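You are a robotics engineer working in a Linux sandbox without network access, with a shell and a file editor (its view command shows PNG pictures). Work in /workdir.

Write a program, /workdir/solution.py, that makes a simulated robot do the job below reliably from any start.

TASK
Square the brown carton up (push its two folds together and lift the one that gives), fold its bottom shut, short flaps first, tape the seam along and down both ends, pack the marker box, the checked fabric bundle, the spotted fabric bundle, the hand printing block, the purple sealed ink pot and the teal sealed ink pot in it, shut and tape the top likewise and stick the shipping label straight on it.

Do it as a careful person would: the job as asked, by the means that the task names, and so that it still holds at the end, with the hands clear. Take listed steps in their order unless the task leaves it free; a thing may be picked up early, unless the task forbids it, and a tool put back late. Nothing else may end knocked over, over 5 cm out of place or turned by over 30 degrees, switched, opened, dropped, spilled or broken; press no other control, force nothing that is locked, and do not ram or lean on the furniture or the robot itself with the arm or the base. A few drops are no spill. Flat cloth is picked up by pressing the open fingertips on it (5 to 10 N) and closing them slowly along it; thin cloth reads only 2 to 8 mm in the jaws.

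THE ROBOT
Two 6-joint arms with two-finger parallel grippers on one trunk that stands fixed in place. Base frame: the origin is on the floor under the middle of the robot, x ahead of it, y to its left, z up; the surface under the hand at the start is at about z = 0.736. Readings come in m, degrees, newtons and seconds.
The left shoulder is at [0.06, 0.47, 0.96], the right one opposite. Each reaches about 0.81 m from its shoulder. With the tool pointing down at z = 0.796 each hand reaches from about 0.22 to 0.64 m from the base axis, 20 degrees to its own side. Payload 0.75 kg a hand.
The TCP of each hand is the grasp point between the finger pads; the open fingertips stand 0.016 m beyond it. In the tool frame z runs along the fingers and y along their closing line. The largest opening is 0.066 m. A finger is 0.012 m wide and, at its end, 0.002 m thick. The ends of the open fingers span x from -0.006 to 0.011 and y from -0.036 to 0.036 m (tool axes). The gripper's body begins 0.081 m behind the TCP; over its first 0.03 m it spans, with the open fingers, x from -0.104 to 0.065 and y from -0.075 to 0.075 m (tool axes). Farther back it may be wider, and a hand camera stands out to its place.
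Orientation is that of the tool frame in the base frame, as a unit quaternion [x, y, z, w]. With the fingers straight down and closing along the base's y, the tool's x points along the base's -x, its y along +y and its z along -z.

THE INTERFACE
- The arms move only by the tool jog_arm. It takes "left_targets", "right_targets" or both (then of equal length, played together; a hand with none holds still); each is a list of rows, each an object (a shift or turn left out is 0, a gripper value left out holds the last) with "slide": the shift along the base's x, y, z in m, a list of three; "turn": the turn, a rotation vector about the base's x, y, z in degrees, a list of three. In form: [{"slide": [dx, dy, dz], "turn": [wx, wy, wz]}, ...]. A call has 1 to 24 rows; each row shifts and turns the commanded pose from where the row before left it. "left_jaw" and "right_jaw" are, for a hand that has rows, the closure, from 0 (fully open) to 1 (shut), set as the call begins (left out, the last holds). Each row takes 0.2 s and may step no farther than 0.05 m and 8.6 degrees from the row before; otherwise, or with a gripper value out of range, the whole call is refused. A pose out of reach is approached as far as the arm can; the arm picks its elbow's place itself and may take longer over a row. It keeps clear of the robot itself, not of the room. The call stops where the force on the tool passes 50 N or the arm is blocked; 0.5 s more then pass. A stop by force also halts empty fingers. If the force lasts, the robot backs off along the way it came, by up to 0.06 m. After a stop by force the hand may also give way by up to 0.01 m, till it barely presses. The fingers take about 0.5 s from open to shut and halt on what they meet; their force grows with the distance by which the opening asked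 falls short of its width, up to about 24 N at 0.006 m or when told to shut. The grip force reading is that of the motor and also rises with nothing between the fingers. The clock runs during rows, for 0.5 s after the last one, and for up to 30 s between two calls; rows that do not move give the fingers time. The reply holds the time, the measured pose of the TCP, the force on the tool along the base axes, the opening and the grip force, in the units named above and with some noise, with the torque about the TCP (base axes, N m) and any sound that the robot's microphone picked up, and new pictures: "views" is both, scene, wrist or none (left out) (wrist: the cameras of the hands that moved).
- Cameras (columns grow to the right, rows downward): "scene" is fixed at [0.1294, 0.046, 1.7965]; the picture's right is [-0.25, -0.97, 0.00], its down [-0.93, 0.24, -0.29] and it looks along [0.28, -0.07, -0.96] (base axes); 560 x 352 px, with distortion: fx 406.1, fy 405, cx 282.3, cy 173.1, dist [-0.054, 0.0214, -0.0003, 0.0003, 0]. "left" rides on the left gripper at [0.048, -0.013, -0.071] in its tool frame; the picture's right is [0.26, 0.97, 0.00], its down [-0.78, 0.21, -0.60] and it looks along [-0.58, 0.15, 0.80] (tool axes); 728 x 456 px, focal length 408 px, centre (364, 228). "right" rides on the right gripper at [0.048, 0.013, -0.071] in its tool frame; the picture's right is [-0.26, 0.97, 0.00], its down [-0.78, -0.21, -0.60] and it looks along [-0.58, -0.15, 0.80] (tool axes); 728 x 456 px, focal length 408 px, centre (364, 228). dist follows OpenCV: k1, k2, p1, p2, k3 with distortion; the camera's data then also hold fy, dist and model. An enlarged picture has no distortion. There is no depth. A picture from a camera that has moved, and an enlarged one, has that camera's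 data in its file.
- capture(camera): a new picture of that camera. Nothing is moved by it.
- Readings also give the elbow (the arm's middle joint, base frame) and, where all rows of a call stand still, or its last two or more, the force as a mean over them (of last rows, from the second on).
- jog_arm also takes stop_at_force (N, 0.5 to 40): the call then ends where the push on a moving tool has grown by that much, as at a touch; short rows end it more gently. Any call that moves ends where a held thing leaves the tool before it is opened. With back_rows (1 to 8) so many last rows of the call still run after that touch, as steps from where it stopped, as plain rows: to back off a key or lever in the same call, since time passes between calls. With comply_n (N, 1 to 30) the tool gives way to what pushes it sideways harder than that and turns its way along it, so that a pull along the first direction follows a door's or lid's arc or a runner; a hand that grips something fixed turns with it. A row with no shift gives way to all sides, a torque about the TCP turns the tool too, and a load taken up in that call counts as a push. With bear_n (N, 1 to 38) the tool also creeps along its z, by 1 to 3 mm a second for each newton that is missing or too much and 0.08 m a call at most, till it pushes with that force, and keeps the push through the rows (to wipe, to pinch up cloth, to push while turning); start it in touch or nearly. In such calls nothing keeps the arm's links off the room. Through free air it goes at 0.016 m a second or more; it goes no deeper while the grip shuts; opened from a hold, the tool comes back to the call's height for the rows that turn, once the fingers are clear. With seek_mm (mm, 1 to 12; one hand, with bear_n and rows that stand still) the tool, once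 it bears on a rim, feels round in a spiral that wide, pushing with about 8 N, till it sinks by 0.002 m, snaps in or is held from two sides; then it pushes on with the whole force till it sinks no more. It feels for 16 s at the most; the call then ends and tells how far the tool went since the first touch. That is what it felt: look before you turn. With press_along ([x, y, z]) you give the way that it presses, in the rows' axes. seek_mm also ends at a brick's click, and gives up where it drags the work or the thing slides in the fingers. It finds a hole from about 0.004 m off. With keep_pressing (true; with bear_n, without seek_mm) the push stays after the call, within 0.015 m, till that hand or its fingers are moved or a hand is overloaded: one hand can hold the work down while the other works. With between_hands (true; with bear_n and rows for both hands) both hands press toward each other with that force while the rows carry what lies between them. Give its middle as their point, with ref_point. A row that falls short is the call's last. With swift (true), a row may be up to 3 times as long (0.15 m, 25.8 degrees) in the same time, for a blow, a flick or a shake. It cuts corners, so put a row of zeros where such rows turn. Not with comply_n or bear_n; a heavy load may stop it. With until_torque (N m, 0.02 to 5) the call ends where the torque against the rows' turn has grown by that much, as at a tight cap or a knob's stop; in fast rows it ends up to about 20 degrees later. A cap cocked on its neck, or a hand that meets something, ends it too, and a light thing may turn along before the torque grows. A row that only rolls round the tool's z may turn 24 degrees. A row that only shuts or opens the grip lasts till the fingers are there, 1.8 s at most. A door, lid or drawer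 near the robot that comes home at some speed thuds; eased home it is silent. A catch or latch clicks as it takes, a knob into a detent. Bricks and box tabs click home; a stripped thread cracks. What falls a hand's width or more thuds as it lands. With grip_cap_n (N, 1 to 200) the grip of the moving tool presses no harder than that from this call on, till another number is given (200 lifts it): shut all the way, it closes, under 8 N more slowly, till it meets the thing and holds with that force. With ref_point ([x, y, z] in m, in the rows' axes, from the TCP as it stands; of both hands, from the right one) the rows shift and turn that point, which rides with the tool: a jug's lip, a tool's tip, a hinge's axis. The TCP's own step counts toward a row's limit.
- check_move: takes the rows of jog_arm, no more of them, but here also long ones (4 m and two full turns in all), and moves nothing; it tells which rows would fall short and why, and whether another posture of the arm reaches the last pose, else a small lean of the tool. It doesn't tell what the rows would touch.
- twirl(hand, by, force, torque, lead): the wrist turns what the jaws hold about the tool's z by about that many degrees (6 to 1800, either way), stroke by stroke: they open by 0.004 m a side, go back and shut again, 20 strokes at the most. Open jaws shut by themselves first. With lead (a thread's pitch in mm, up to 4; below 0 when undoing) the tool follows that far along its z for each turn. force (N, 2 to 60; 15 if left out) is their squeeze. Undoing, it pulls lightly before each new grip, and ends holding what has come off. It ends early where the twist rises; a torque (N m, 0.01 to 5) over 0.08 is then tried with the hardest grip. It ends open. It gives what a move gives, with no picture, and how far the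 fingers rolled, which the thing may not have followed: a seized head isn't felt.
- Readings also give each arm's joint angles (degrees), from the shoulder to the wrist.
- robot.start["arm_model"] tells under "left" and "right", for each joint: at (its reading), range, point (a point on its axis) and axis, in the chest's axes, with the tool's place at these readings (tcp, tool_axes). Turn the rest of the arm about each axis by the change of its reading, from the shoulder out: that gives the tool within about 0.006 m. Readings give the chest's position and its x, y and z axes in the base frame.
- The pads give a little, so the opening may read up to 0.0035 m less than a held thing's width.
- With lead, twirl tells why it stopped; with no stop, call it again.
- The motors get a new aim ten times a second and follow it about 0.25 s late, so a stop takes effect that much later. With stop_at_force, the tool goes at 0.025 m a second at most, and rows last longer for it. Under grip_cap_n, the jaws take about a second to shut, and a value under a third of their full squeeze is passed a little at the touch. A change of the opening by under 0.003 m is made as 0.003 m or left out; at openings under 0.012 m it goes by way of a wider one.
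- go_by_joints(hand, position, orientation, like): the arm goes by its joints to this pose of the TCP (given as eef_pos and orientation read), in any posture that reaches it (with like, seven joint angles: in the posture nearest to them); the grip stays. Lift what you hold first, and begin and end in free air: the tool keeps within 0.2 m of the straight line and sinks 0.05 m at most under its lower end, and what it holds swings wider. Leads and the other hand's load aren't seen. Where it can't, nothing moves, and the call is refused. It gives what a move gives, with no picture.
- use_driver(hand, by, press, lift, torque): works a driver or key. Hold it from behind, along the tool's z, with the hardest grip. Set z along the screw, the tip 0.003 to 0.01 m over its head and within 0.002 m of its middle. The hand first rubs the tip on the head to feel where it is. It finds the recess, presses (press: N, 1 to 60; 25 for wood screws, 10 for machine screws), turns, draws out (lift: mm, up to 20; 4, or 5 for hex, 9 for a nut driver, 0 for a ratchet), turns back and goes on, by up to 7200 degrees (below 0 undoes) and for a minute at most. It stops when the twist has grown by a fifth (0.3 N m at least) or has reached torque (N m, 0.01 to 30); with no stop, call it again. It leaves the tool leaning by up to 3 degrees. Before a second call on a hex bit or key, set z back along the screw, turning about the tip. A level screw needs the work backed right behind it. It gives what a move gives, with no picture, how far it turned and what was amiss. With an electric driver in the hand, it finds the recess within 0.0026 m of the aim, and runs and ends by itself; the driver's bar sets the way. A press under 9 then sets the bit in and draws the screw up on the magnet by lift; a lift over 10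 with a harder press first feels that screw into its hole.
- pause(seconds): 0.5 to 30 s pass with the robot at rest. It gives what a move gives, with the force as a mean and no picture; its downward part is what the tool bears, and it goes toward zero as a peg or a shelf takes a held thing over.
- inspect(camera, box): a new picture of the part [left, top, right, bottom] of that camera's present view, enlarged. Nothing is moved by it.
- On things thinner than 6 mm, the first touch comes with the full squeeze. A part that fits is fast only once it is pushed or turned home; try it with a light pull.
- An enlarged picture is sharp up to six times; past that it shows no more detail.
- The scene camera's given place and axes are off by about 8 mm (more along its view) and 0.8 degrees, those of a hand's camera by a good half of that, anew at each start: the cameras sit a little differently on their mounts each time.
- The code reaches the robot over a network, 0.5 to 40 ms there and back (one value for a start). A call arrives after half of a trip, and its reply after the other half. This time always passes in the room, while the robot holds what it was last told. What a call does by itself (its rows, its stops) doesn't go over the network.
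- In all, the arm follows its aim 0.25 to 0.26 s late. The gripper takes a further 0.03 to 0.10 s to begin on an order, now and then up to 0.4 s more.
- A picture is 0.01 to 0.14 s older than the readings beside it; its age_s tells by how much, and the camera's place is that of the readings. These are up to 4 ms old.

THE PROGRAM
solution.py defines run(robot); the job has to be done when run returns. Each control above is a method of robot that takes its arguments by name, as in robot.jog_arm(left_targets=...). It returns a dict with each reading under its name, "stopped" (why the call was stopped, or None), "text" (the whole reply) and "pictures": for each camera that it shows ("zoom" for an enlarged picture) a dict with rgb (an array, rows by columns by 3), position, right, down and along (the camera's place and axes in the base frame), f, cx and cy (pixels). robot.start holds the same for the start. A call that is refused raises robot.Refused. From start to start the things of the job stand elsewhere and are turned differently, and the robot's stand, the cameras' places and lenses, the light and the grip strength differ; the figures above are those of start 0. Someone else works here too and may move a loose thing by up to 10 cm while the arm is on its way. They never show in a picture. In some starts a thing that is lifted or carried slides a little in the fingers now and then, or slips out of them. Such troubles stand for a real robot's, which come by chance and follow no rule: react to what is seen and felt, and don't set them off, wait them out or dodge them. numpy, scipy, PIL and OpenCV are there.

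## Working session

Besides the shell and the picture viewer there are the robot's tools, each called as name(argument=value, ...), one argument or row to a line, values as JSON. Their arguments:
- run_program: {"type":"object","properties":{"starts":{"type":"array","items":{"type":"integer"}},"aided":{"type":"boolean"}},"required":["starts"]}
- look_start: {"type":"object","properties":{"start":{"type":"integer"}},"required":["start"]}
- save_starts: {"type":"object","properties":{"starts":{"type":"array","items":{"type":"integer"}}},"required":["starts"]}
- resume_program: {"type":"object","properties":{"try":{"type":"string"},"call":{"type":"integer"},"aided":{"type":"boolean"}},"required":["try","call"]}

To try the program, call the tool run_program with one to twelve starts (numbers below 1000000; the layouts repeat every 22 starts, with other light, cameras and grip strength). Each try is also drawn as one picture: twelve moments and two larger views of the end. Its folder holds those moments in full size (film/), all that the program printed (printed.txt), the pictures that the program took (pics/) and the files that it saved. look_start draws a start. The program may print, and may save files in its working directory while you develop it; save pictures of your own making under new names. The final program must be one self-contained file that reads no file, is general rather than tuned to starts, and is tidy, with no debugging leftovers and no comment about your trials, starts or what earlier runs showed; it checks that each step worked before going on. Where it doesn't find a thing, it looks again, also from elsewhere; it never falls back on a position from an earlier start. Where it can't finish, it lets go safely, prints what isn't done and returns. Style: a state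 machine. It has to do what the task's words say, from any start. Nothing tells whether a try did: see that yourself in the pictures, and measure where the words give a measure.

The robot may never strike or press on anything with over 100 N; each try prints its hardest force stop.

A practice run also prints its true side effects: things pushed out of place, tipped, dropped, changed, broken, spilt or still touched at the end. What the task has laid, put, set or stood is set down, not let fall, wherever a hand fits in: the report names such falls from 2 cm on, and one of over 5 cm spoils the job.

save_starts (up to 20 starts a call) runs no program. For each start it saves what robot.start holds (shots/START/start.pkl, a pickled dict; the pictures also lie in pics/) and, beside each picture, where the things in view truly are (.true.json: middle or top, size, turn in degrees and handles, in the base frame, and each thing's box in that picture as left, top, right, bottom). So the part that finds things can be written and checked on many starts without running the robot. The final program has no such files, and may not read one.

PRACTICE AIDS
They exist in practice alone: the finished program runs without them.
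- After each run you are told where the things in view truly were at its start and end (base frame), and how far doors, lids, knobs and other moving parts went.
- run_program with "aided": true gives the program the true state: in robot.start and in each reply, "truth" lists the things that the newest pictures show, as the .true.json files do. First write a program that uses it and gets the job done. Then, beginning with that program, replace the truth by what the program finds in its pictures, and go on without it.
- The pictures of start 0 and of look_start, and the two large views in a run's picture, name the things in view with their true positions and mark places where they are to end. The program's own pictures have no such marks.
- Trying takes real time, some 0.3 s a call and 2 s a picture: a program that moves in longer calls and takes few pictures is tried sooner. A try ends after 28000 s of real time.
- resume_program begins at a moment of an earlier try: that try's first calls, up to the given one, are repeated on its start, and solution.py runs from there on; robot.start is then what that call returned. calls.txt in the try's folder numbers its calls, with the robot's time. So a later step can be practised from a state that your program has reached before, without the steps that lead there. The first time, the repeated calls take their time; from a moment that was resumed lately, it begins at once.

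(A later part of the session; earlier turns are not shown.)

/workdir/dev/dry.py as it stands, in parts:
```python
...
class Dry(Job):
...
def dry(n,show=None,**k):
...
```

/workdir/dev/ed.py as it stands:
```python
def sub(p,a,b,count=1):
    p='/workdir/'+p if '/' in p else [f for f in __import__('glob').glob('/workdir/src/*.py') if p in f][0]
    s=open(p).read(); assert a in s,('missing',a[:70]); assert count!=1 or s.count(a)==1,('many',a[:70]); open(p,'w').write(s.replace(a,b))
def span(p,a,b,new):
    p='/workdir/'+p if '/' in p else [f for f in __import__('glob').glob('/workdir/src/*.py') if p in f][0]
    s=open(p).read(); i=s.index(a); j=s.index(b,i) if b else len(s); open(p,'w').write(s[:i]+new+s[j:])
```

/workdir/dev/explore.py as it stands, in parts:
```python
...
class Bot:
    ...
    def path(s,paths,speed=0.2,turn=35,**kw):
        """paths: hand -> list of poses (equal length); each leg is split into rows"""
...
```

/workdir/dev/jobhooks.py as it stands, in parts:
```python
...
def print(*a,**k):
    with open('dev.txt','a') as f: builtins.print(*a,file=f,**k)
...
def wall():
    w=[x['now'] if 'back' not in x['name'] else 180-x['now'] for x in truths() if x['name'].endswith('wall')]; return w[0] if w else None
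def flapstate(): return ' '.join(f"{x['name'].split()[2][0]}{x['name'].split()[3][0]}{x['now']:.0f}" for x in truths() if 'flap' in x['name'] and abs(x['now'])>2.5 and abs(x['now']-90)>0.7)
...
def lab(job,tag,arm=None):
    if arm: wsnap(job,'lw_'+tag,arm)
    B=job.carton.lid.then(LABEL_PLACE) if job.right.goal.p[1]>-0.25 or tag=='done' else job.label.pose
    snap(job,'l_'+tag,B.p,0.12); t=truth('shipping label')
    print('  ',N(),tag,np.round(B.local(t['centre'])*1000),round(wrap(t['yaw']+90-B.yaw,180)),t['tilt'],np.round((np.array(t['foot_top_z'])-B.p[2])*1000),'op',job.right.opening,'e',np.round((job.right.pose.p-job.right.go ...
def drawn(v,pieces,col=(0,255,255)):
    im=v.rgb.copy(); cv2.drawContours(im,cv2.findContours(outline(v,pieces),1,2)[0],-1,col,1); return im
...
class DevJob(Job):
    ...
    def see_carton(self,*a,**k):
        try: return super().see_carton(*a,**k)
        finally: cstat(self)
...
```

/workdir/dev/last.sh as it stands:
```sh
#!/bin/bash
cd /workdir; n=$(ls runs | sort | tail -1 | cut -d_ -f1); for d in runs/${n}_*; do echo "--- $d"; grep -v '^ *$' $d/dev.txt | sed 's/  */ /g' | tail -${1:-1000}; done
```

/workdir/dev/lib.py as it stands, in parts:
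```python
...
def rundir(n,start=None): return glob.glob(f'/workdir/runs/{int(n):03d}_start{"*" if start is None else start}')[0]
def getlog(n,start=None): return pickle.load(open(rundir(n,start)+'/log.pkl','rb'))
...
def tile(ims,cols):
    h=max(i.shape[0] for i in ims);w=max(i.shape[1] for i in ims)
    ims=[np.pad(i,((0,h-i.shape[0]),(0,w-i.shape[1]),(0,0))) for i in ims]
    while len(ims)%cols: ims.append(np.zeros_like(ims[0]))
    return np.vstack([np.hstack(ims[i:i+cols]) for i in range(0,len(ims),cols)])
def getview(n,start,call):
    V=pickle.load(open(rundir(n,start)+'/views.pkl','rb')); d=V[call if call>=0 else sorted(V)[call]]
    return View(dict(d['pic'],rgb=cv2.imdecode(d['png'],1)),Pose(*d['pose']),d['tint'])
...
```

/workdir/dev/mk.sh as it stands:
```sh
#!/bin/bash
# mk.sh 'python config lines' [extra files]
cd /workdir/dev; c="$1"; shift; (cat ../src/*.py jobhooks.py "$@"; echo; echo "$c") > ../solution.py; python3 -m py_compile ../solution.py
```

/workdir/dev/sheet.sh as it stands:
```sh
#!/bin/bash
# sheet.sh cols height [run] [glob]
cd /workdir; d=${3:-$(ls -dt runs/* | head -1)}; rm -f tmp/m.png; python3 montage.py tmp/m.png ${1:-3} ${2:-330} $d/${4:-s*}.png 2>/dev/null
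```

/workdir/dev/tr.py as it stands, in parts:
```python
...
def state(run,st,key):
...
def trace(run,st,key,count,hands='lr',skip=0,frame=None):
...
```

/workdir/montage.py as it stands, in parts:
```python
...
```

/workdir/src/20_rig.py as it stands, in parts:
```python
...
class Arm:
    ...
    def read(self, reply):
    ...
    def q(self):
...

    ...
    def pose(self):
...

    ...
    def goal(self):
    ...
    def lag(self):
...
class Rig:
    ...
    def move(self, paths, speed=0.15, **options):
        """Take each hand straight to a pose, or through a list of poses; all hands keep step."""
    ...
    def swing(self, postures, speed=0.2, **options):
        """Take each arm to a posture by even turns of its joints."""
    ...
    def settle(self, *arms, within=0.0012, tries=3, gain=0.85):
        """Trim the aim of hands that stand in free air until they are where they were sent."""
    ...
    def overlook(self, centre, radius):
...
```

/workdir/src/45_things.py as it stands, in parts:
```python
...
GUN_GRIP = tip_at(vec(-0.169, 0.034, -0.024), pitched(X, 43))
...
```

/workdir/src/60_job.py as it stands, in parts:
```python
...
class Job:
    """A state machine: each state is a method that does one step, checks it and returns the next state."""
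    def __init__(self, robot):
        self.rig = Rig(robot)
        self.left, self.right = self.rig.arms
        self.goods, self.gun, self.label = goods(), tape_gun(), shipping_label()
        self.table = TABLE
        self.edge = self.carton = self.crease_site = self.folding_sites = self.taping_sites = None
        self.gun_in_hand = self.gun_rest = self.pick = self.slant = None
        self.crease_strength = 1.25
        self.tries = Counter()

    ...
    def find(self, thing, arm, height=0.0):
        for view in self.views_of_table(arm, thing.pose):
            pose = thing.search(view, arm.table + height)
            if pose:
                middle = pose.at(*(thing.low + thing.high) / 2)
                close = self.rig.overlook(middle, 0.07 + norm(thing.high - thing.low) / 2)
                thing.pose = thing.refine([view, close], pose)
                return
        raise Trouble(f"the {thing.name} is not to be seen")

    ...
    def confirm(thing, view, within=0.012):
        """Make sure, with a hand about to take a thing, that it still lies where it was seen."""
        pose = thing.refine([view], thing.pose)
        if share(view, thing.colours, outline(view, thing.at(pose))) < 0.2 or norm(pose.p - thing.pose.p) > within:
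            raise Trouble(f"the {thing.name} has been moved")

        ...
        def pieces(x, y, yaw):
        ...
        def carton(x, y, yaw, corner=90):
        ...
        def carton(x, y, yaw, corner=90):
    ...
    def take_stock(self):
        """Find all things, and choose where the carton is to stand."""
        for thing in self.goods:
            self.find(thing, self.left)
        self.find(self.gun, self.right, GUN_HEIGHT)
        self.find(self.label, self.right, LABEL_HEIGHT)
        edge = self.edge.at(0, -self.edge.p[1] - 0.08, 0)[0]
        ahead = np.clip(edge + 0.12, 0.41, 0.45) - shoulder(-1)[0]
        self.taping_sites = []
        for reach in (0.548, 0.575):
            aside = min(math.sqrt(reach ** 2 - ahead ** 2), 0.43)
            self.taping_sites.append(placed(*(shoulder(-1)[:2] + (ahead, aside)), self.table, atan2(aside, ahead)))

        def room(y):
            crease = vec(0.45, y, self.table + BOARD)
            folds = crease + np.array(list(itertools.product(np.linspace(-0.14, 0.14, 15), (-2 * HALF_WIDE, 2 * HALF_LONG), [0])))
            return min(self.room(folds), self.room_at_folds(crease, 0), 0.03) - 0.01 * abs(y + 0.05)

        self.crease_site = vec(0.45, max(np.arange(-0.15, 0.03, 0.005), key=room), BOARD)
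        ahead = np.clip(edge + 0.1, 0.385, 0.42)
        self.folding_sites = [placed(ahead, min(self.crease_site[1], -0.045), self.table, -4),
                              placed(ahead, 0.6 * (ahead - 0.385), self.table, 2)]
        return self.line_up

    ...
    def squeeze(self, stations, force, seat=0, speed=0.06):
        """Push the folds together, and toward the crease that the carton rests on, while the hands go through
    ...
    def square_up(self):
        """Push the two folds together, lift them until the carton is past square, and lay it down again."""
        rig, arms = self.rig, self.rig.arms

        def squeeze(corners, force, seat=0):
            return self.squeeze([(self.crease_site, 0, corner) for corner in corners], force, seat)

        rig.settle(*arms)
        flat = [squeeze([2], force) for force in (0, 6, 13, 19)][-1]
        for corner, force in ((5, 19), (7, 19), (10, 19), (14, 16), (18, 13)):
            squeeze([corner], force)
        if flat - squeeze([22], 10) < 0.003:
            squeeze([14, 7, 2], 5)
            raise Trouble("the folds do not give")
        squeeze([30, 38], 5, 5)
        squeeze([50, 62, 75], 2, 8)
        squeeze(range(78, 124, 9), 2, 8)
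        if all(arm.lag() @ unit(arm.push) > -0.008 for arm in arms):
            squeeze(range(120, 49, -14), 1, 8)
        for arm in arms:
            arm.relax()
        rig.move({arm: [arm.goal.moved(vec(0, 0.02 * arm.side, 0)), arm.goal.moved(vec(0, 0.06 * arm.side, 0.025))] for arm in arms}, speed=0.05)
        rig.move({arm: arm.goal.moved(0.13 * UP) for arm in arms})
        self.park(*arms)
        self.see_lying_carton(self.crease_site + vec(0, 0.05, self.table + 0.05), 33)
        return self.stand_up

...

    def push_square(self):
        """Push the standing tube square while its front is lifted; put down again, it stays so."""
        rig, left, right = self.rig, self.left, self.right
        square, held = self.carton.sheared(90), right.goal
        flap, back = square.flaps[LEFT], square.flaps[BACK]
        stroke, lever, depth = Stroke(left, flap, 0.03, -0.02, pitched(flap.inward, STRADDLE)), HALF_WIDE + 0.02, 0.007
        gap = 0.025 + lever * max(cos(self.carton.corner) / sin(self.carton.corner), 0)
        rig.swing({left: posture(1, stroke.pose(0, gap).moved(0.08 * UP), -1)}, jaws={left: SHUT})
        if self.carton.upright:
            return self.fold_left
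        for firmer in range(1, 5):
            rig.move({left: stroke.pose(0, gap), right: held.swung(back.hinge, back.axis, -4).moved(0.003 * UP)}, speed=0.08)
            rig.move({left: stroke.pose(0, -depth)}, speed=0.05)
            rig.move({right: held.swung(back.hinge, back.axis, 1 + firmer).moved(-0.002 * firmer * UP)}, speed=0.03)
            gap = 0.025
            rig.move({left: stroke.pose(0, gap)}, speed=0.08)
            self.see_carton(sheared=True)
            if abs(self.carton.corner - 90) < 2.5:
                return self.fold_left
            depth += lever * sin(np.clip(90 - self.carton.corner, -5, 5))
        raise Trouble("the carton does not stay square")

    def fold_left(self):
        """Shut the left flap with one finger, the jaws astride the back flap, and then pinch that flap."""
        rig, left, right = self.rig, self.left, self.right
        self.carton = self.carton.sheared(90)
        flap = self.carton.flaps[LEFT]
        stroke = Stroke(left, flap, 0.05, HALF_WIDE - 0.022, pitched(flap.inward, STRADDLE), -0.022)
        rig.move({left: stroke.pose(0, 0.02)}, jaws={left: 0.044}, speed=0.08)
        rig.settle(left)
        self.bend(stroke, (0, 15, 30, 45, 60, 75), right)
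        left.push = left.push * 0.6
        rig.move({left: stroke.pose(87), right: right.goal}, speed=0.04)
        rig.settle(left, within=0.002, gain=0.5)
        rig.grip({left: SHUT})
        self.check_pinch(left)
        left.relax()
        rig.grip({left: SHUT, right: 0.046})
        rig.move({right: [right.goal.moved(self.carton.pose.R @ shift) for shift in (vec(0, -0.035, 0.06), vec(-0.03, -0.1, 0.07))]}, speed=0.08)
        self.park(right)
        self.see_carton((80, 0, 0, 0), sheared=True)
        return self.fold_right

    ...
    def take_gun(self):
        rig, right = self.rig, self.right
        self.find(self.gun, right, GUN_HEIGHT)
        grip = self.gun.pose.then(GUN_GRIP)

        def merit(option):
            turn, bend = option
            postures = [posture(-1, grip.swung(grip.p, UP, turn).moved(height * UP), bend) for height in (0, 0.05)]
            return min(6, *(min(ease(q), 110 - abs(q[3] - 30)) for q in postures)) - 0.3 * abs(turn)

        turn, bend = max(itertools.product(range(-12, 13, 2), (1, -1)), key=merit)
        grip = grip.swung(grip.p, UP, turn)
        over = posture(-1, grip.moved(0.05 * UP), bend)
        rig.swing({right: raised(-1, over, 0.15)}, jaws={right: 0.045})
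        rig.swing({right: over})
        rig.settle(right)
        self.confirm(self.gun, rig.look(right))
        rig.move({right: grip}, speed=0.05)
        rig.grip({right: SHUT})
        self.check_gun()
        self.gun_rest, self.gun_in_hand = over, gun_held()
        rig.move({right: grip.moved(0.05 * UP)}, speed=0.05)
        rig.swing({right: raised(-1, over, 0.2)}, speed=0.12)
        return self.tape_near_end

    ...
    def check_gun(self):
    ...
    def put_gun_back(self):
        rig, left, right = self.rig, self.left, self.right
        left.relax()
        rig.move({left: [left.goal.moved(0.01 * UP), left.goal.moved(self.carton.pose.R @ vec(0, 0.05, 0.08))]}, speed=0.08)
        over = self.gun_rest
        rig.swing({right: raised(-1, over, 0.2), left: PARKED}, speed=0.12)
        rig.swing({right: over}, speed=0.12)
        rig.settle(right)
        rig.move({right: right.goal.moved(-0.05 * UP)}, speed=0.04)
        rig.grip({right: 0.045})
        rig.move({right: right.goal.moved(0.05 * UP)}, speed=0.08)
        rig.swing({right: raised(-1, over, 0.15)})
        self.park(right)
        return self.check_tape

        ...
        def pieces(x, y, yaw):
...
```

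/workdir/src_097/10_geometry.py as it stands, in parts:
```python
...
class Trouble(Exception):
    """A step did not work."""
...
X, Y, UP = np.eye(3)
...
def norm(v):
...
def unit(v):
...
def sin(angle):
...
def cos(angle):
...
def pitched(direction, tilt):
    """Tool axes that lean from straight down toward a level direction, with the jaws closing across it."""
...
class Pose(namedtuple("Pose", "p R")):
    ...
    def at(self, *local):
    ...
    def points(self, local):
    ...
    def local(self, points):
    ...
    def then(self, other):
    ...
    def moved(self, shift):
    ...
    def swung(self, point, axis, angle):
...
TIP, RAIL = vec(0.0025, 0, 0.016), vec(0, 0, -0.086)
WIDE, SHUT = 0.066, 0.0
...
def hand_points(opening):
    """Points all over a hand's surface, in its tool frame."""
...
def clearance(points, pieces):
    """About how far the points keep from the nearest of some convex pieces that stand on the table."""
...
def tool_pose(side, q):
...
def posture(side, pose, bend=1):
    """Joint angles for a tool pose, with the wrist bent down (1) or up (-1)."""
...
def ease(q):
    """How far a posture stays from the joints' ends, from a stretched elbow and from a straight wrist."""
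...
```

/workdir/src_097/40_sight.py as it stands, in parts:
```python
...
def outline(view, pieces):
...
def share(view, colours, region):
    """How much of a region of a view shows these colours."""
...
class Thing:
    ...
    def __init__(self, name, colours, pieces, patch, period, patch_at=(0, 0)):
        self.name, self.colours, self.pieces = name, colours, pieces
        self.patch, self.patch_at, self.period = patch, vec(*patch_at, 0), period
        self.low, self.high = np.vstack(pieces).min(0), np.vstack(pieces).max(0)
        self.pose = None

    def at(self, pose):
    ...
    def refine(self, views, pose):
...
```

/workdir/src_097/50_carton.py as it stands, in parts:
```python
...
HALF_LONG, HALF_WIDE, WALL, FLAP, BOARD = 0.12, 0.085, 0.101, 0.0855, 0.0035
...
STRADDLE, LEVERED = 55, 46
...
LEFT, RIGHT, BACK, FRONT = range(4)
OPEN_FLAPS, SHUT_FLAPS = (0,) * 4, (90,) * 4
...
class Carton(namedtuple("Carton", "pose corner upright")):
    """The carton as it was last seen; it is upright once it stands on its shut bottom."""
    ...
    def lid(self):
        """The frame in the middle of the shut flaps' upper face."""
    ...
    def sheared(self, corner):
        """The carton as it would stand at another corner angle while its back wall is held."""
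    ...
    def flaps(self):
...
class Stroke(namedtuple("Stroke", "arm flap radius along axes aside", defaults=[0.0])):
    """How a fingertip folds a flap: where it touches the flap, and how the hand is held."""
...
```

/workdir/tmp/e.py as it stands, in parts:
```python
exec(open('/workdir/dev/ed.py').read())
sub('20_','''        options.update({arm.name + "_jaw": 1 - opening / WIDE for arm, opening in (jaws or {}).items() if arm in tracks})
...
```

```bash
cd /workdir && dev/last.sh; dev/sheet.sh 4 300
```

```text
--- runs/101_start11
== 74 xs t=95 k=1.25
 88 75 th 75.1 ([0.451, -0.023, 0.794], -91.0, 30) eL [ 3. 0. -1.] eR [-1. -2. -1.] 0.066 0.066
 90 78 th 78.4 ([0.45, -0.025, 0.797], -91.0, 32) eL [ 1. 1. -1.] eR [-1. -1. -1.] 0.066 0.066
 92 87 th 87.4 ([0.45, -0.031, 0.805], -91.0, 37) eL [ 1. -0. 0.] eR [-1. -3. -2.] 0.0657 0.0657
 94 96 th 96.6 ([0.45, -0.037, 0.812], -91.0, 41) eL [2. 0. 0.] eR [-1. -3. -1.] 0.0654 0.0654
 98 105 th 104.7 ([0.45, -0.042, 0.818], -91.0, 45) eL [ 2. 1. -1.] eR [-0. -5. -3.] 0.0651 0.0651
 100 114 th 115.4 ([0.45, -0.049, 0.824], -91.0, 50) eL [2. 0. 0.] eR [-1. -2. -1.] 0.0648 0.0648
 104 123 th 124.2 ([0.45, -0.053, 0.827], -91.0, 52) eL [ 2. 2. -1.] eR [-0. -1. -1.] 0.0648 0.0648
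end 105
```

View /workdir/tmp/m.png

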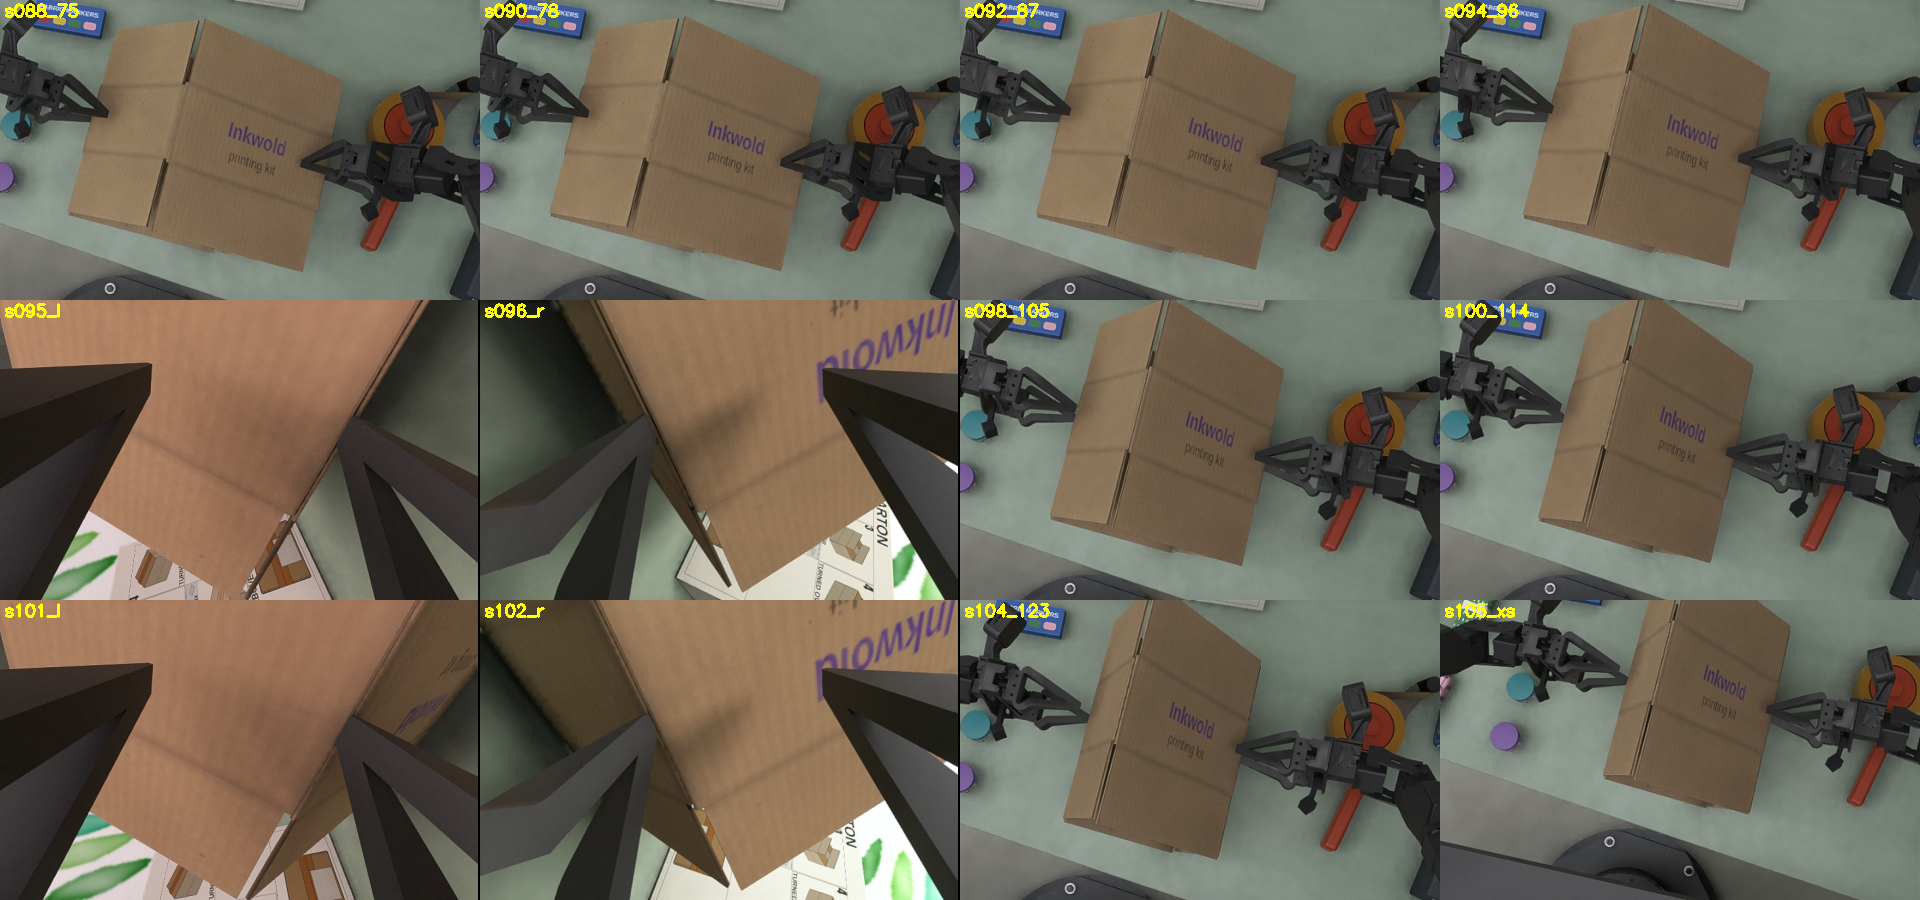

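```bash
cd /workdir && cat > dev/t.py <<'E'
exec(open('/workdir/dev/cv.py').read())
ims=[]
for s in (0,13):
    j=state(98,s,'end'); print(s,j.gun.pose.p,j.gun.pose.yaw)
    trace(98,s,'take_gun',12,'r',0,j.gun.pose)
    L=getlog(98,s)
    for e in L[-8:]:
        if 'q' in e: print(e['n'],e['name'],e['q']['right'].round(),e['goal']['right'].round())
    V=pickle.load(open(rundir(98,s)+'/views.pkl','rb'))
    for n in sorted(V)[-3:]:
        v=getview(98,s,n); ims.append(cv2.resize(drawn(v,j.gun.at(j.gun.pose)),(640,400)))
out(tile(ims,3))
E
python3 dev/t.py
```

```text
0 [ 0.6015 -0.3833  0.7648] 3.9730769261637997
181 | r tip -139 60 246 e 1 1 0 rot 0 0 0 push 0 0 0 F -2 2 -5 op 44.9 
182 | r tip -98 29 316 e -1 2 -3 rot 0 0 0 push 0 0 0 F -3 0 -4 op 44.9 
183 | r tip -106 56 287 e -1 -1 0 rot -1 0 0 push 0 0 0 F -2 1 -5 op 44.9 
184 | r tip -167 34 27 e 2 0 1 rot 0 0 0 push 0 0 0 F -2 0 -4 op 44.9 
185 | r tip -169 34 25 e 0 0 -1 rot 0 0 0 push 0 0 0 F -3 0 -5 op 44.9 
186 | r tip -171 34 27 e -2 0 1 rot 0 0 0 push 0 0 0 F -7 -2 7 op 44.9 
187 | r tip -170 34 25 e -1 0 -1 rot 0 0 0 push 0 0 0 F 6 2 -4 op 44.9 
189 | r tip -170 34 -20 e -1 0 4 rot 0 0 0 push 0 0 0 F 1 -1 -4 op 44.9 
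183 jog_arm [ 24. -12. 136.  34. -24. -17.] [ 24. -12. 136.  34. -25. -16.]
184 jog_arm [ 24.  16. 143.  34. -25. -17.] [ 24.  16. 143.  34. -25. -16.]
185 jog_arm [ 24.  16. 143.  34. -25. -17.] [ 24.  16. 143.  34. -25. -16.]
186 jog_arm [ 24.  16. 144.  32. -25. -16.] [ 24.  16. 143.  34. -25. -16.]
187 jog_arm [ 24.  16. 143.  34. -24. -16.] [ 24.  16. 143.  34. -25. -16.]
188 capture [ 24.  16. 143.  34. -24. -16.] [ 24.  16. 143.  34. -25. -16.]
189 jog_arm [ 24.  27. 142.  25. -33.  -6.] [ 24.  28. 142.  24. -34.  -6.]
190 inspect [ 24.  27. 142.  25. -33.  -6.] [ 24.  27. 142.  25. -33.  -6.]
13 [ 0.7928 -0.2427  0.7715] 17.450460913225015
181 | r tip -131 72 324 e 0 -1 0 rot 0 0 0 push 0 0 0 F 10 2 -2 op 45.6 
182 | r tip -132 -14 307 e 1 2 2 rot 0 0 0 push 0 0 0 F 2 0 -2 op 45.6 
183 | r tip -122 38 237 e -1 -1 0 rot 0 0 0 push 0 0 0 F 11 2 -2 op 45.6 
184 | r tip -168 30 28 e 1 -2 2 rot 0 0 -1 push 0 0 0 F -2 0 -3 op 45.6 
185 | r tip -169 30 27 e 1 -2 1 rot 0 0 0 push 0 0 0 F -3 1 -3 op 45.6 
186 | r tip -169 30 25 e 0 -2 -1 rot 0 0 0 push 0 0 0 F 3 1 -4 op 45.6 
187 | r tip -168 30 26 e 1 -2 0 rot 0 0 0 push 0 0 0 F 5 3 -4 op 45.6 
182 go_by_joints [ 20.  17.  89. 104. -12. -94.] [ 20.  17.  89. 103. -12. -93.]
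183 jog_arm [  25.   24.   86.  117.  -15. -104.] [  25.   24.   86.  118.  -15. -105.]
184 jog_arm [  25.   39.   92.  119.  -15. -105.] [  25.   39.   93.  118.  -15. -105.]
185 jog_arm [  25.   39.   93.  117.  -15. -103.] [  25.   39.   93.  118.  -15. -105.]
186 jog_arm [  25.   39.   93.  120.  -15. -106.] [  25.   39.   93.  118.  -15. -105.]
187 jog_arm [  25.   39.   93.  117.  -15. -104.] [  25.   39.   93.  118.  -15. -105.]
188 capture [  25.   39.   93.  117.  -15. -104.] [  25.   39.   93.  118.  -15. -105.]
189 inspect [  25.   39.   93.  117.  -15. -104.] [  25.   39.   93.  118.  -15. -105.]
```

View /workdir/tmp/m.png

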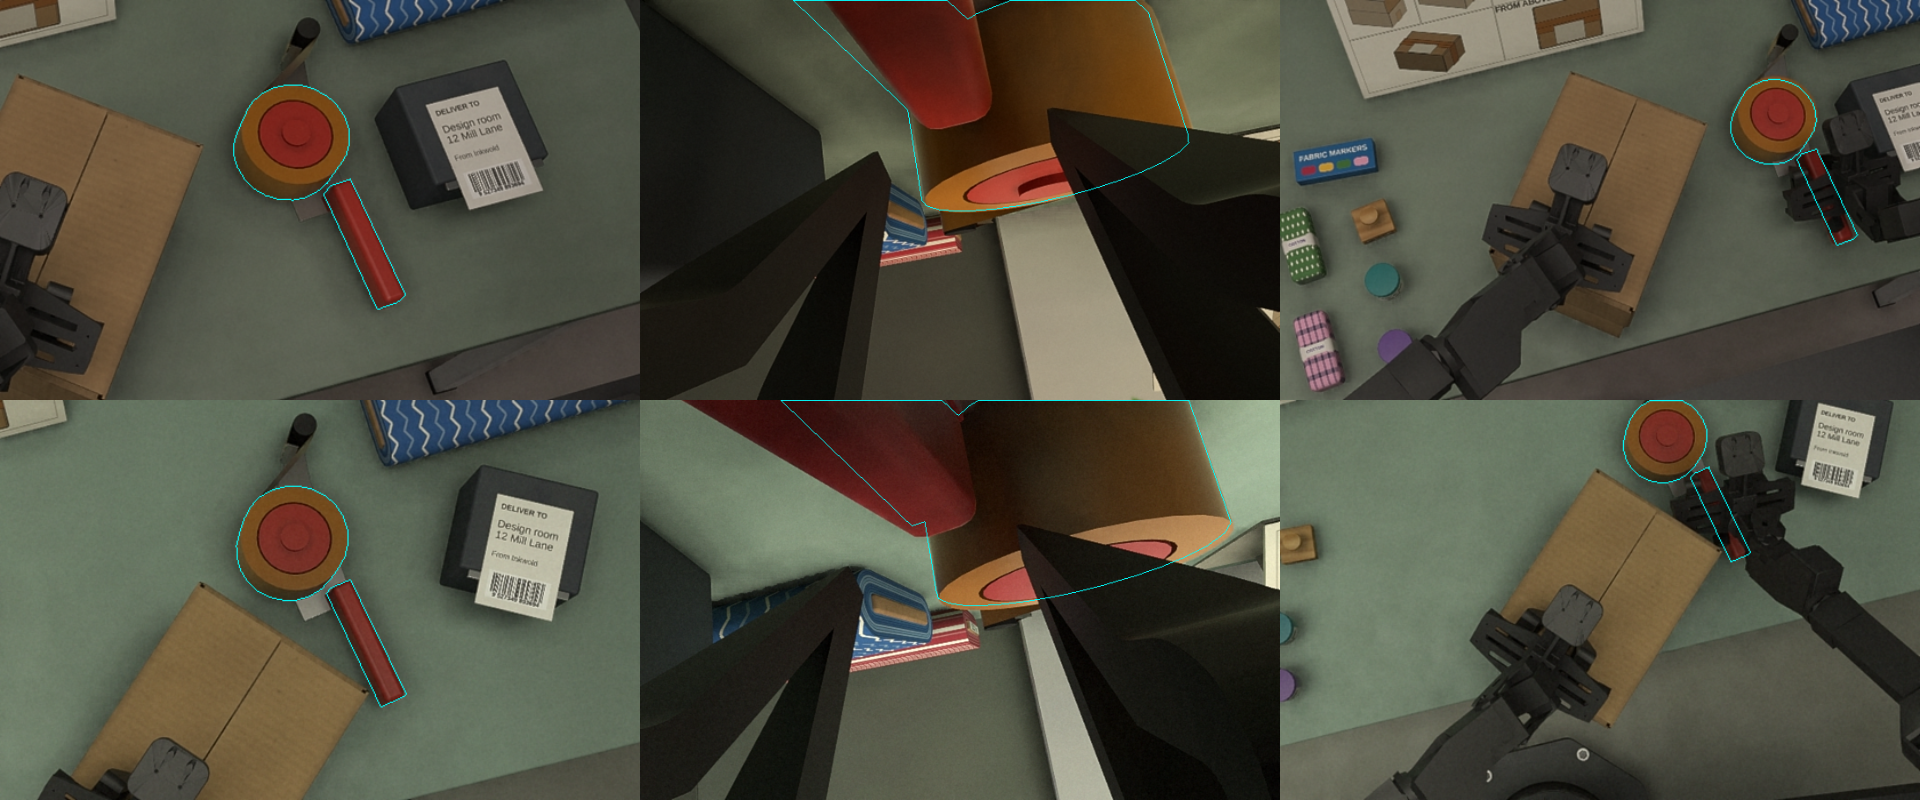

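```bash
cd /workdir && cat > dev/t.py <<'E'
exec(open('/workdir/dev/cv.py').read())
for d in sorted(glob.glob('/workdir/runs/*/state_tape_near_end*.pkl')):
    r=d.split('/')[-2]; n,s=int(r[:3]),int(r.split('start')[1]); key=os.path.basename(d)[6:-4]
    try: j=state(n,s,key)
    except Exception as e: continue
    L=[e for e in getlog(n,s) if j.n-4<=e['n']<=j.n-1 and 'q' in e and e['name']=='jog_arm']
    for e in L:
        P,G=tool_pose(-1,e['q']['right']),tool_pose(-1,e['goal']['right'])
        print(r,e['n'],(j.gun.pose.local(P.at(*TIP))*1000).round(1),(j.gun.pose.local(G.at(*TIP))*1000).round(),e['r']['right_opening'],np.round(e['r']['right_ft_force']))
E
python3 dev/t.py; grep -h "slip\|gun err" runs/0[89]*/dev.txt; cat dev/dry.py; cat dev/lay.py | head -40
```

```text
080_start1 208 [-47.6 184.1 343.3] [-47. 184. 345.] 0.0217 [16.  7. -2.]
081_start1 196 [-166.5   35.2  -18.9] [-169.   34.  -24.] 0.0452 [-12.  -5.  22.]
081_start1 197 [-165.3   35.7  -18.5] [-169.   34.  -24.] 0.0217 [-9. -2. 20.]
081_start1 198 [-172.8   34.1   16.8] [-169.   34.   26.] 0.0217 [  9.   4. -15.]
081_start1 199 [-99.6  49.8 340. ] [-101.   49.  355.] 0.0217 [  2.   2. -11.]
094_start1 700 [-167.8   33.7  -20.2] [-169.   34.  -24.] 0.0447 [-13.  -4.  22.]
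094_start1 701 [-167.3   33.7  -20.1] [-169.   34.  -24.] 0.0217 [-13.  -2.  25.]
094_start1 702 [-173.8   32.6   15.5] [-169.   34.   26.] 0.0217 [  9.   3. -15.]
094_start1 703 [-99.4  36.3 337.3] [-101.   39.  355.] 0.0217 [  5.   2. -10.]
slip [ 1.5182 -0.0005 -0.0015]
   gun err [-1. -0. -2.] 85
slip [-2.5238  0.0013 -0.0005]
   gun err [-1.  0. -2.] 82
slip [ 1.4527 -0.0011 -0.0008]
   gun err [-2. -1. -4.] 85
exec(open('/workdir/dev/lib.py').read());exec(open('/workdir/dev/lay.py').read())
def lab(*a): pass
class DryRig(Rig):
    def __init__(s):
        s.left,s.right=s.arms=Arm('left',1),Arm('right',-1); s.trace=[]; s.reply={}; s.sounds=Counter(); s.time=0
        for a in s.arms: a.read_q=PARKED.copy(); a.reading=a.pose; a.rest(); a.opening=WIDE
    def play(s,tracks,jaws=None,**o):
        for a,op in (jaws or {}).items(): a.opening=op
        n=len(next(iter(tracks.values()))); s.time+=0.2*n+0.5
        for i in range(n):
            for a,t in tracks.items():
                jump=np.abs(t[i]-a.goal_q).max(); a.goal_q=a.read_q=np.array(t[i]); s.trace.append((a.side,a.goal_q,jump,s.left.goal_q,s.right.goal_q,a.opening))
    def go_by_joints(s,a,q): a.goal_q=a.read_q=np.array(q); s.time+=2
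    def heard(s,x): return True
    def look(s,a): pass
    def overlook(s,*a): pass
class Dry(Job):
    def __init__(s,n,edge=0.27,gun=None):
        global Rig
        keep=Rig; Rig=lambda r:DryRig(); Job.__init__(s,None); Rig=keep
        l=s.l=layout(n); c=l['brown carton']; s.table=s.left.table=s.right.table=c['foot_top_z'][0]; yaw=c['yaw']+90
        m=np.array(c['centre'])-heading(yaw+90)*HALF_WIDE; s.carton=Carton(lying(*m[:2],s.table,yaw,2),2,False); G=pickle.load(open("/workdir/tmp/guns.pkl","rb"))[n]; s.edge=placed(*G["edge"]); s.gunp=gun or placed(*(G["gun"] or (0.68,-0.32,0.76,6)))
    def find(s,thing,arm,height=0.0):
        if thing.pose: return
        if thing is s.gun: thing.pose=s.gunp or placed(0.604,-0.381,s.table+height,4); return
        t=s.l.get(thing.name) or sorted(s.l['pots'].values(),key=lambda x:x['centre'][0])[-('teal' in thing.name)]
        thing.pose=placed(*t['centre'][:2],s.table+height,wrap(t['yaw']+90*('marker' not in thing.name),thing.period))
    def confirm(s,*a): pass
    def confirm_carton(s,*a): pass
    def check_label(s): pass
    def check_tape(s): return s.take_label if s.carton.upright else s.turn_straight
    def see_label_in_hand(s): return label_grip(s.slant)
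    def see_lying_carton(s,middle,corner=90): s.carton=Carton(lying(*middle[:2],s.table,0,corner),corner,s.carton.upright)
    def see_carton(s,*a,**k): pass
    def see_flat_carton(s): pass
    def squeeze(s,st,*a,**k):
        Job.squeeze(s,st,*a); c=(st[-1]+(2,))[2]; return math.sqrt(0.24**2+0.17**2+2*0.24*0.17*cos(c))
    def feel_table(s,p): pass
    def check_pinch(s,a): pass
    def check_gun(s): pass
    def check_good(s): pass
    def see_gun_in_hand(s): s.rig.swing({s.right: posture(-1, s.gun_hand(-0.17, 0.025, 0).moved(0.03 * s.carton.pose.R[:, 0]))})
    def lay_tape(s,a,b,*t): s.move_gun(a,b); return 9
    def report(s,name):
        o=f'{name:14s} t={s.rig.time:.0f}'
        for side in (1,-1):
            T=[t for t in s.rig.trace if t[0]==side]
            if T:
                Q=np.array([t[1] for t in T]); W=np.array([linkage(side,q)[2][3] for q in Q]); m=min((Q-JOINT_RANGE[:,0]).min(),(JOINT_RANGE[:,1]-Q).min()); low=W[W[:,0]<0.2]
                o+=f" | {'LR'[side<0]} q2 {Q[:,2].min():.0f} q4 {Q[np.abs(Q[:,4]).argmin(),4]:.0f} rng {m:.0f} jump {max(t[2] for t in T):.0f}"+(f" wrist {low[low[:,2].argmin()].round(2)}" if len(low) and low[:,2].min()<0.98 else '')
        s.rig.trace=[]; return o
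def dry(n,show=None,**k):
    j=Dry(n,**k); state=j.take_stock
    while state:
        name=state.__name__
        try: state=state()
        except Trouble as e: print(n,name,'TROUBLE',e); state=None
        r=j.report(name)
        if show is None or name in show: print(n,r)
    return j
import json
def layout(n):
    out={}
    for cam in ('scene','left','right'):
        t=json.load(open(f'/workdir/shots/{n}/pics/000_{cam}.true.json'))
        for x in (t if isinstance(t,list) else t['things']):
            if x['name']=='sealed ink pot':
                out.setdefault('pots',{})[tuple(x['centre'])]=x
            else: out[x['name']]=x
    return out
```

```bash
cd /workdir && cat > dev/t.py <<'E'
exec(open('/workdir/dev/dry.py').read())
for n in range(20):
    j=Dry(n); j.take_stock()
    grip=j.gun.pose.then(GUN_GRIP)
    def merit(option):
        turn, bend = option
        postures = [posture(-1, grip.swung(grip.p, UP, turn).moved(height * UP), bend) for height in (0, 0.05)]
        return min(6, *(min(ease(q), 110 - abs(q[3] - 30)) for q in postures)) - 0.3 * abs(turn)
    turn,bend=max(itertools.product(range(-12, 13, 2), (1, -1)), key=merit); g=grip.swung(grip.p,UP,turn)
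    C=[[np.vstack(Carton(s,90,bool(u)).pieces(SHUT_FLAPS))] for u,s in enumerate(j.taping_sites)]
    F=[[np.vstack(Carton(s,90,bool(u)).pieces(SHUT_FLAPS))] for u,s in enumerate(j.folding_sites)]
    H=g.points(hand_points(0.045)); G=np.vstack(j.gun.at(j.gun.pose))
    print(n,'edge',j.edge.p[0].round(3),round(j.edge.yaw),'gun',j.gun.pose.p[:2].round(2),round(j.gun.pose.yaw),turn,bend,posture(-1,g,bend).round(),'site',j.taping_sites[0].p[:2].round(3),round(j.taping_sites[0].yaw),'hand',[round(1000*clearance(H,c)) for c in C],'gun',[round(1000*clearance(G,c)) for c in C+F],'crease',j.crease_site[1].round(3))
E
python3 dev/t.py
```

```text
0 edge 0.253 0 gun [ 0.6  -0.39] 3 0 -1 [ 24.  28. 141.  27. -33.  -7.] site [ 0.41  -0.048] 50 hand [113, 121] gun [92, 100, 88, 158] crease -0.065
1 edge 0.279 5 gun [ 0.66 -0.34] 9 -4 -1 [ 23.  32. 128.  29. -25. -14.] site [ 0.41  -0.048] 50 hand [73, 82] gun [94, 99, 84, 142] crease -0.065
2 edge 0.28 2 gun [ 0.65 -0.37] 6 0 -1 [ 19.  31. 132.  20. -27.  -9.] site [ 0.41  -0.048] 50 hand [96, 105] gun [108, 114, 92, 162] crease -0.075
3 edge 0.276 5 gun [ 0.71 -0.3 ] 8 -8 -1 [ 28.  36. 114.  62. -21. -40.] site [ 0.41  -0.048] 50 hand [28, 37] gun [101, 106, 105, 132] crease -0.015
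4 edge 0.249 6 gun [ 0.7  -0.35] 2 -2 -1 [ 24.  37. 117.  50. -21. -30.] site [ 0.41  -0.048] 50 hand [55, 63] gun [124, 129, 124, 159] crease -0.05
5 edge 0.274 -2 gun [ 0.62 -0.39] 2 0 -1 [ 23.  30. 138.  27. -32.  -8.] site [ 0.41  -0.048] 50 hand [108, 116] gun [103, 110, 88, 166] crease -0.075
6 edge 0.273 -5 gun [ 0.59 -0.41] -1 0 -1 [ 24.  28. 143.  31. -35.  -7.] site [ 0.41  -0.048] 50 hand [125, 133] gun [109, 117, 85, 177] crease -0.085
7 edge 0.262 -2 gun [ 0.6  -0.41] 1 0 -1 [ 22.  27. 144.  25. -35.  -6.] site [ 0.41  -0.048] 50 hand [130, 138] gun [110, 119, 87, 178] crease -0.085
8 edge 0.264 6 gun [ 0.65 -0.3 ] 10 -2 -1 [ 29.  31. 128.  37. -24. -19.] site [ 0.41  -0.048] 50 hand [42, 50] gun [54, 59, 59, 97] crease -0.015
9 edge 0.283 3 gun [ 0.65 -0.34] 1 0 -1 [ 30.  33. 127.  45. -27. -21.] site [ 0.41  -0.048] 50 hand [47, 55] gun [76, 82, 78, 125] crease -0.05
10 edge 0.255 -4 gun [ 0.58 -0.44] -10 0 -1 [ 29.  28. 142.  48. -36. -11.] site [ 0.41  -0.048] 50 hand [118, 126] gun [120, 128, 91, 188] crease -0.09
11 edge 0.261 -6 gun [ 0.64 -0.46] -15 0 -1 [ 24.  33. 127.  59. -30. -25.] site [ 0.41  -0.048] 50 hand [95, 104] gun [156, 163, 83, 211] crease -0.13
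12 edge 0.268 0 gun [ 0.63 -0.37] 0 0 -1 [ 29.  31. 133.  42. -30. -16.] site [ 0.41  -0.048] 50 hand [73, 81] gun [83, 90, 81, 140] crease -0.06
13 edge 0.346 7 gun [ 0.79 -0.26] 16 -12 -1 [ 25.  45.  94.  92. -14. -76.] site [ 0.45  -0.085] 45 hand [9, 33] gun [61, 99, 118, 151] crease -0.03
14 edge 0.267 6 gun [ 0.68 -0.32] 6 -2 -1 [ 27.  35. 121.  43. -23. -24.] site [ 0.41  -0.048] 50 hand [40, 49] gun [88, 93, 92, 126] crease -0.035
15 edge 0.278 -6 gun [ 0.6  -0.44] 0 0 -1 [ 16.  28. 145.  18. -36.  -3.] site [ 0.41  -0.048] 50 hand [153, 161] gun [141, 149, 88, 209] crease -0.115
16 edge 0.271 -2 gun [ 0.61 -0.39] 3 0 -1 [ 24.  30. 139.  27. -33.  -8.] site [ 0.41  -0.048] 50 hand [107, 115] gun [95, 103, 85, 159] crease -0.07
17 edge 0.278 -6 gun [ 0.61 -0.47] -8 0 -1 [ 18.  29. 141.  33. -34.  -8.] site [ 0.41  -0.048] 50 hand [144, 153] gun [160, 168, 93, 226] crease -0.13
18 edge 0.255 -6 gun [ 0.58 -0.44] 0 0 -1 [ 18.  28. 148.  20. -39.  -2.] site [ 0.41  -0.048] 50 hand [159, 168] gun [135, 144, 88, 205] crease -0.11
19 edge 0.277 2 gun [ 0.64 -0.35] 5 0 -1 [ 26.  29. 133.  32. -27. -14.] site [ 0.41  -0.048] 50 hand [74, 82] gun [77, 84, 84, 133] crease -0.05
```

```bash
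cd /workdir && cat > dev/t.py <<'E'
exec(open('/workdir/dev/ed.py').read())
sub('60_','''        squeeze([50, 62, 75], 2, 8)
        squeeze(range(78, 124, 9), 2, 8)
        if all(arm.lag() @ unit(arm.push) > -0.008 for arm in arms):
            squeeze(range(120, 49, -14), 1, 8)
''','''        for corners in ([50, 62], [70, 78], [87], [96], [105], [96, 87, 78], [64, 50, 40]):
            squeeze(corners, 2, 8)
            if any(arm.lag() @ unit(arm.push) < -0.008 for arm in arms):
                break
''')
span('60_','    def push_square(self):','        left.push = left.push * 0.6','''    def push_square(self):
        """The open tube springs back askew: push it square with the finger that is to fold its left flap."""
        rig, left = self.rig, self.left
        gap = 0.025 + 0.105 * max(cos(self.carton.corner) / sin(self.carton.corner), 0)
        self.carton = self.carton.sheared(90)
        stroke = self.left_stroke(0.105)
        rig.swing({left: posture(1, stroke.pose(0, gap).moved(0.08 * UP), -1)}, jaws={left: -2 * stroke.aside})
        if self.carton.upright:
            stroke = self.left_stroke()
        rig.move({left: stroke.pose(0, gap)}, speed=0.08)
        rig.settle(left)
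        if not self.carton.upright:
            rig.move({left: stroke.pose(2, -0.001)}, speed=0.05)
            self.see_carton(sheared=True)
            if abs(self.carton.corner - 90) > 9:
                raise Trouble("the carton is not square")
            self.carton = self.carton.sheared(90)
        return self.fold_left

    def left_stroke(self, lever=0.025):
        """The front finger on the left flap, this far from the back wall."""
        flap = self.carton.flaps[LEFT]
        return Stroke(self.left, flap, 0.05, HALF_WIDE - lever, pitched(flap.inward, STRADDLE), -0.026)

    def fold_left(self):
        """Shut the left flap from so near the back wall that the push just keeps the tube square. The jaws then
        stand astride the back flap, and pinch it."""
        rig, left, right, stroke = self.rig, self.left, self.right, self.left_stroke()
        for lever, fold in ((0.025, 0),) if self.carton.upright else ((0.05, 2), (0.032, 5)):
            self.bend(self.left_stroke(lever), [fold], right)
        self.bend(stroke, (15, 30, 45, 60, 75), right)
''')
sub('60_','self.crease_strength = 1.25','self.crease_strength = 1.1')
sub('60_','''        rig.move({right: grip}, speed=0.05)
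        rig.grip({right: SHUT})
        self.check_gun()''','''        rig.move({right: grip.moved(0.022 * UP)}, speed=0.05)
        rig.move({right: grip}, speed=0.012)
        rig.grip({right: SHUT})
        self.check_gun()''')
sub('60_','''        pose = thing.refine([view], thing.pose)
        if share(view, thing.colours, outline(view, thing.at(pose))) < 0.2 or norm(pose.p - thing.pose.p) > within:''','''        pose = thing.refine([view], thing.pose)
        shift = norm(pose.at(*thing.middle) - thing.pose.at(*thing.middle))
        if share(view, thing.colours, outline(view, thing.at(pose))) < 0.2 or shift > within:''')
sub('60_','''                middle = pose.at(*(thing.low + thing.high) / 2)
                close = self.rig.overlook(middle, 0.07''','''                close = self.rig.overlook(pose.at(*thing.middle), 0.07''')
sub('40_','''        self.pose = None
''','''        self.middle, self.pose = (self.low + self.high) / 2, None
''')
sub('60_','np.clip(edge + 0.12, 0.41, 0.45)','np.clip(edge + 0.075, 0.41, 0.45)')
sub('dev/jobhooks.py','job.carton.lid.then(LABEL_PLACE)','job.label_place')
E
python3 dev/t.py; python3 dev/tr.py 96 1 put_gun_back1 14 r 2>/dev/null || ls runs/096_start1; cat > dev/x.py <<'E'

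_bend=Job.bend
def bend(self,stroke,folds,brace=None):
    if stroke.arm is self.left and brace and not self.carton.upright:
        for f in folds:
            _bend(self,stroke,[f],brace)
            if 4<f<50:
                self.rig.overlook(self.carton.middle,0.23); print(f'   f{f} th {wall():.0f} {flapstate()} e',(-self.left.lag()@self.carton.pose.R*1000).round(),end='')
        print()
    else: _bend(self,stroke,folds,brace)
DevJob.bend=bend
E
dev/mk.sh "SNAPS=('tape_near_end','tape_seam','tape_far_end')" x.py
```

```text
815 | r tip 21 85 369 e -1 -3 -8 rot -1 0 0 push 0 0 0 F -3 -2 10 op 22.0 
816 | r tip -17 -198 453 e 103 93 70 rot 60 -53 -14 push 0 0 0 F -17 1 3 op 22.0 
817 | r tip -122 -290 375 e -2 1 -9 rot -1 2 1 push 0 0 0 F -12 7 6 op 22.0 
818 | r tip -181 -251 54 e -4 3 -1 rot -1 1 2 push 0 0 0 F -1 2 -1 op 22.0 
819 | r tip -180 -254 55 e -3 0 0 rot 0 0 0 push 0 0 0 F 5 -3 -2 op 22.0 
820 | r tip -179 -253 54 e -1 1 -1 rot 0 0 0 push 0 0 0 F 7 -5 0 op 22.0 
821 | r tip -178 -254 55 e 0 1 0 rot 0 0 0 push 0 0 0 F 6 -5 0 op 22.0 
822 | r tip -171 -258 15 e 7 -3 10 rot -1 -2 0 push 0 0 0 F 10 -5 -15 op 22.0 
823 | r tip -171 -258 15 e 7 -3 10 rot -1 -2 0 push 0 0 0 F 0 0 -1 op 45.0 
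824 | r tip -172 -256 61 e 6 -2 6 rot -1 -1 0 push 0 0 0 F -7 6 9 op 45.0 
825 | r tip -127 -288 304 e 0 -1 7 rot 0 -1 0 push 0 0 0 F -1 1 6 op 45.0 
826 | r tip -156 -313 333 e -3 0 -2 rot 0 0 0 push 0 0 0 F -3 0 7 op 45.0 
827 | r tip -179 -278 259 e -2 -1 2 rot -1 0 0 push 0 0 0 F 1 -1 5 op 45.0 
828 | r tip -482 -170 348 e -1 0 -1 rot 0 0 0 push 0 0 0 F -1 0 6 op 45.0 
```

```bash
cd /workdir && cat > dev/t.py <<'E'
exec(open('/workdir/dev/ed.py').read())
sub('60_','''        rig.move({right: right.goal.moved(-0.05 * UP)}, speed=0.04)
''','''        rig.move({right: right.goal.moved(-0.026 * UP)}, speed=0.04)
        rig.move({right: right.goal.moved(-0.019 * UP)}, speed=0.012)
''')
E
python3 dev/t.py; dev/mk.sh "SNAPS=('tape_near_end','tape_seam','tape_far_end')" x.py
```

```text
(no output)
```

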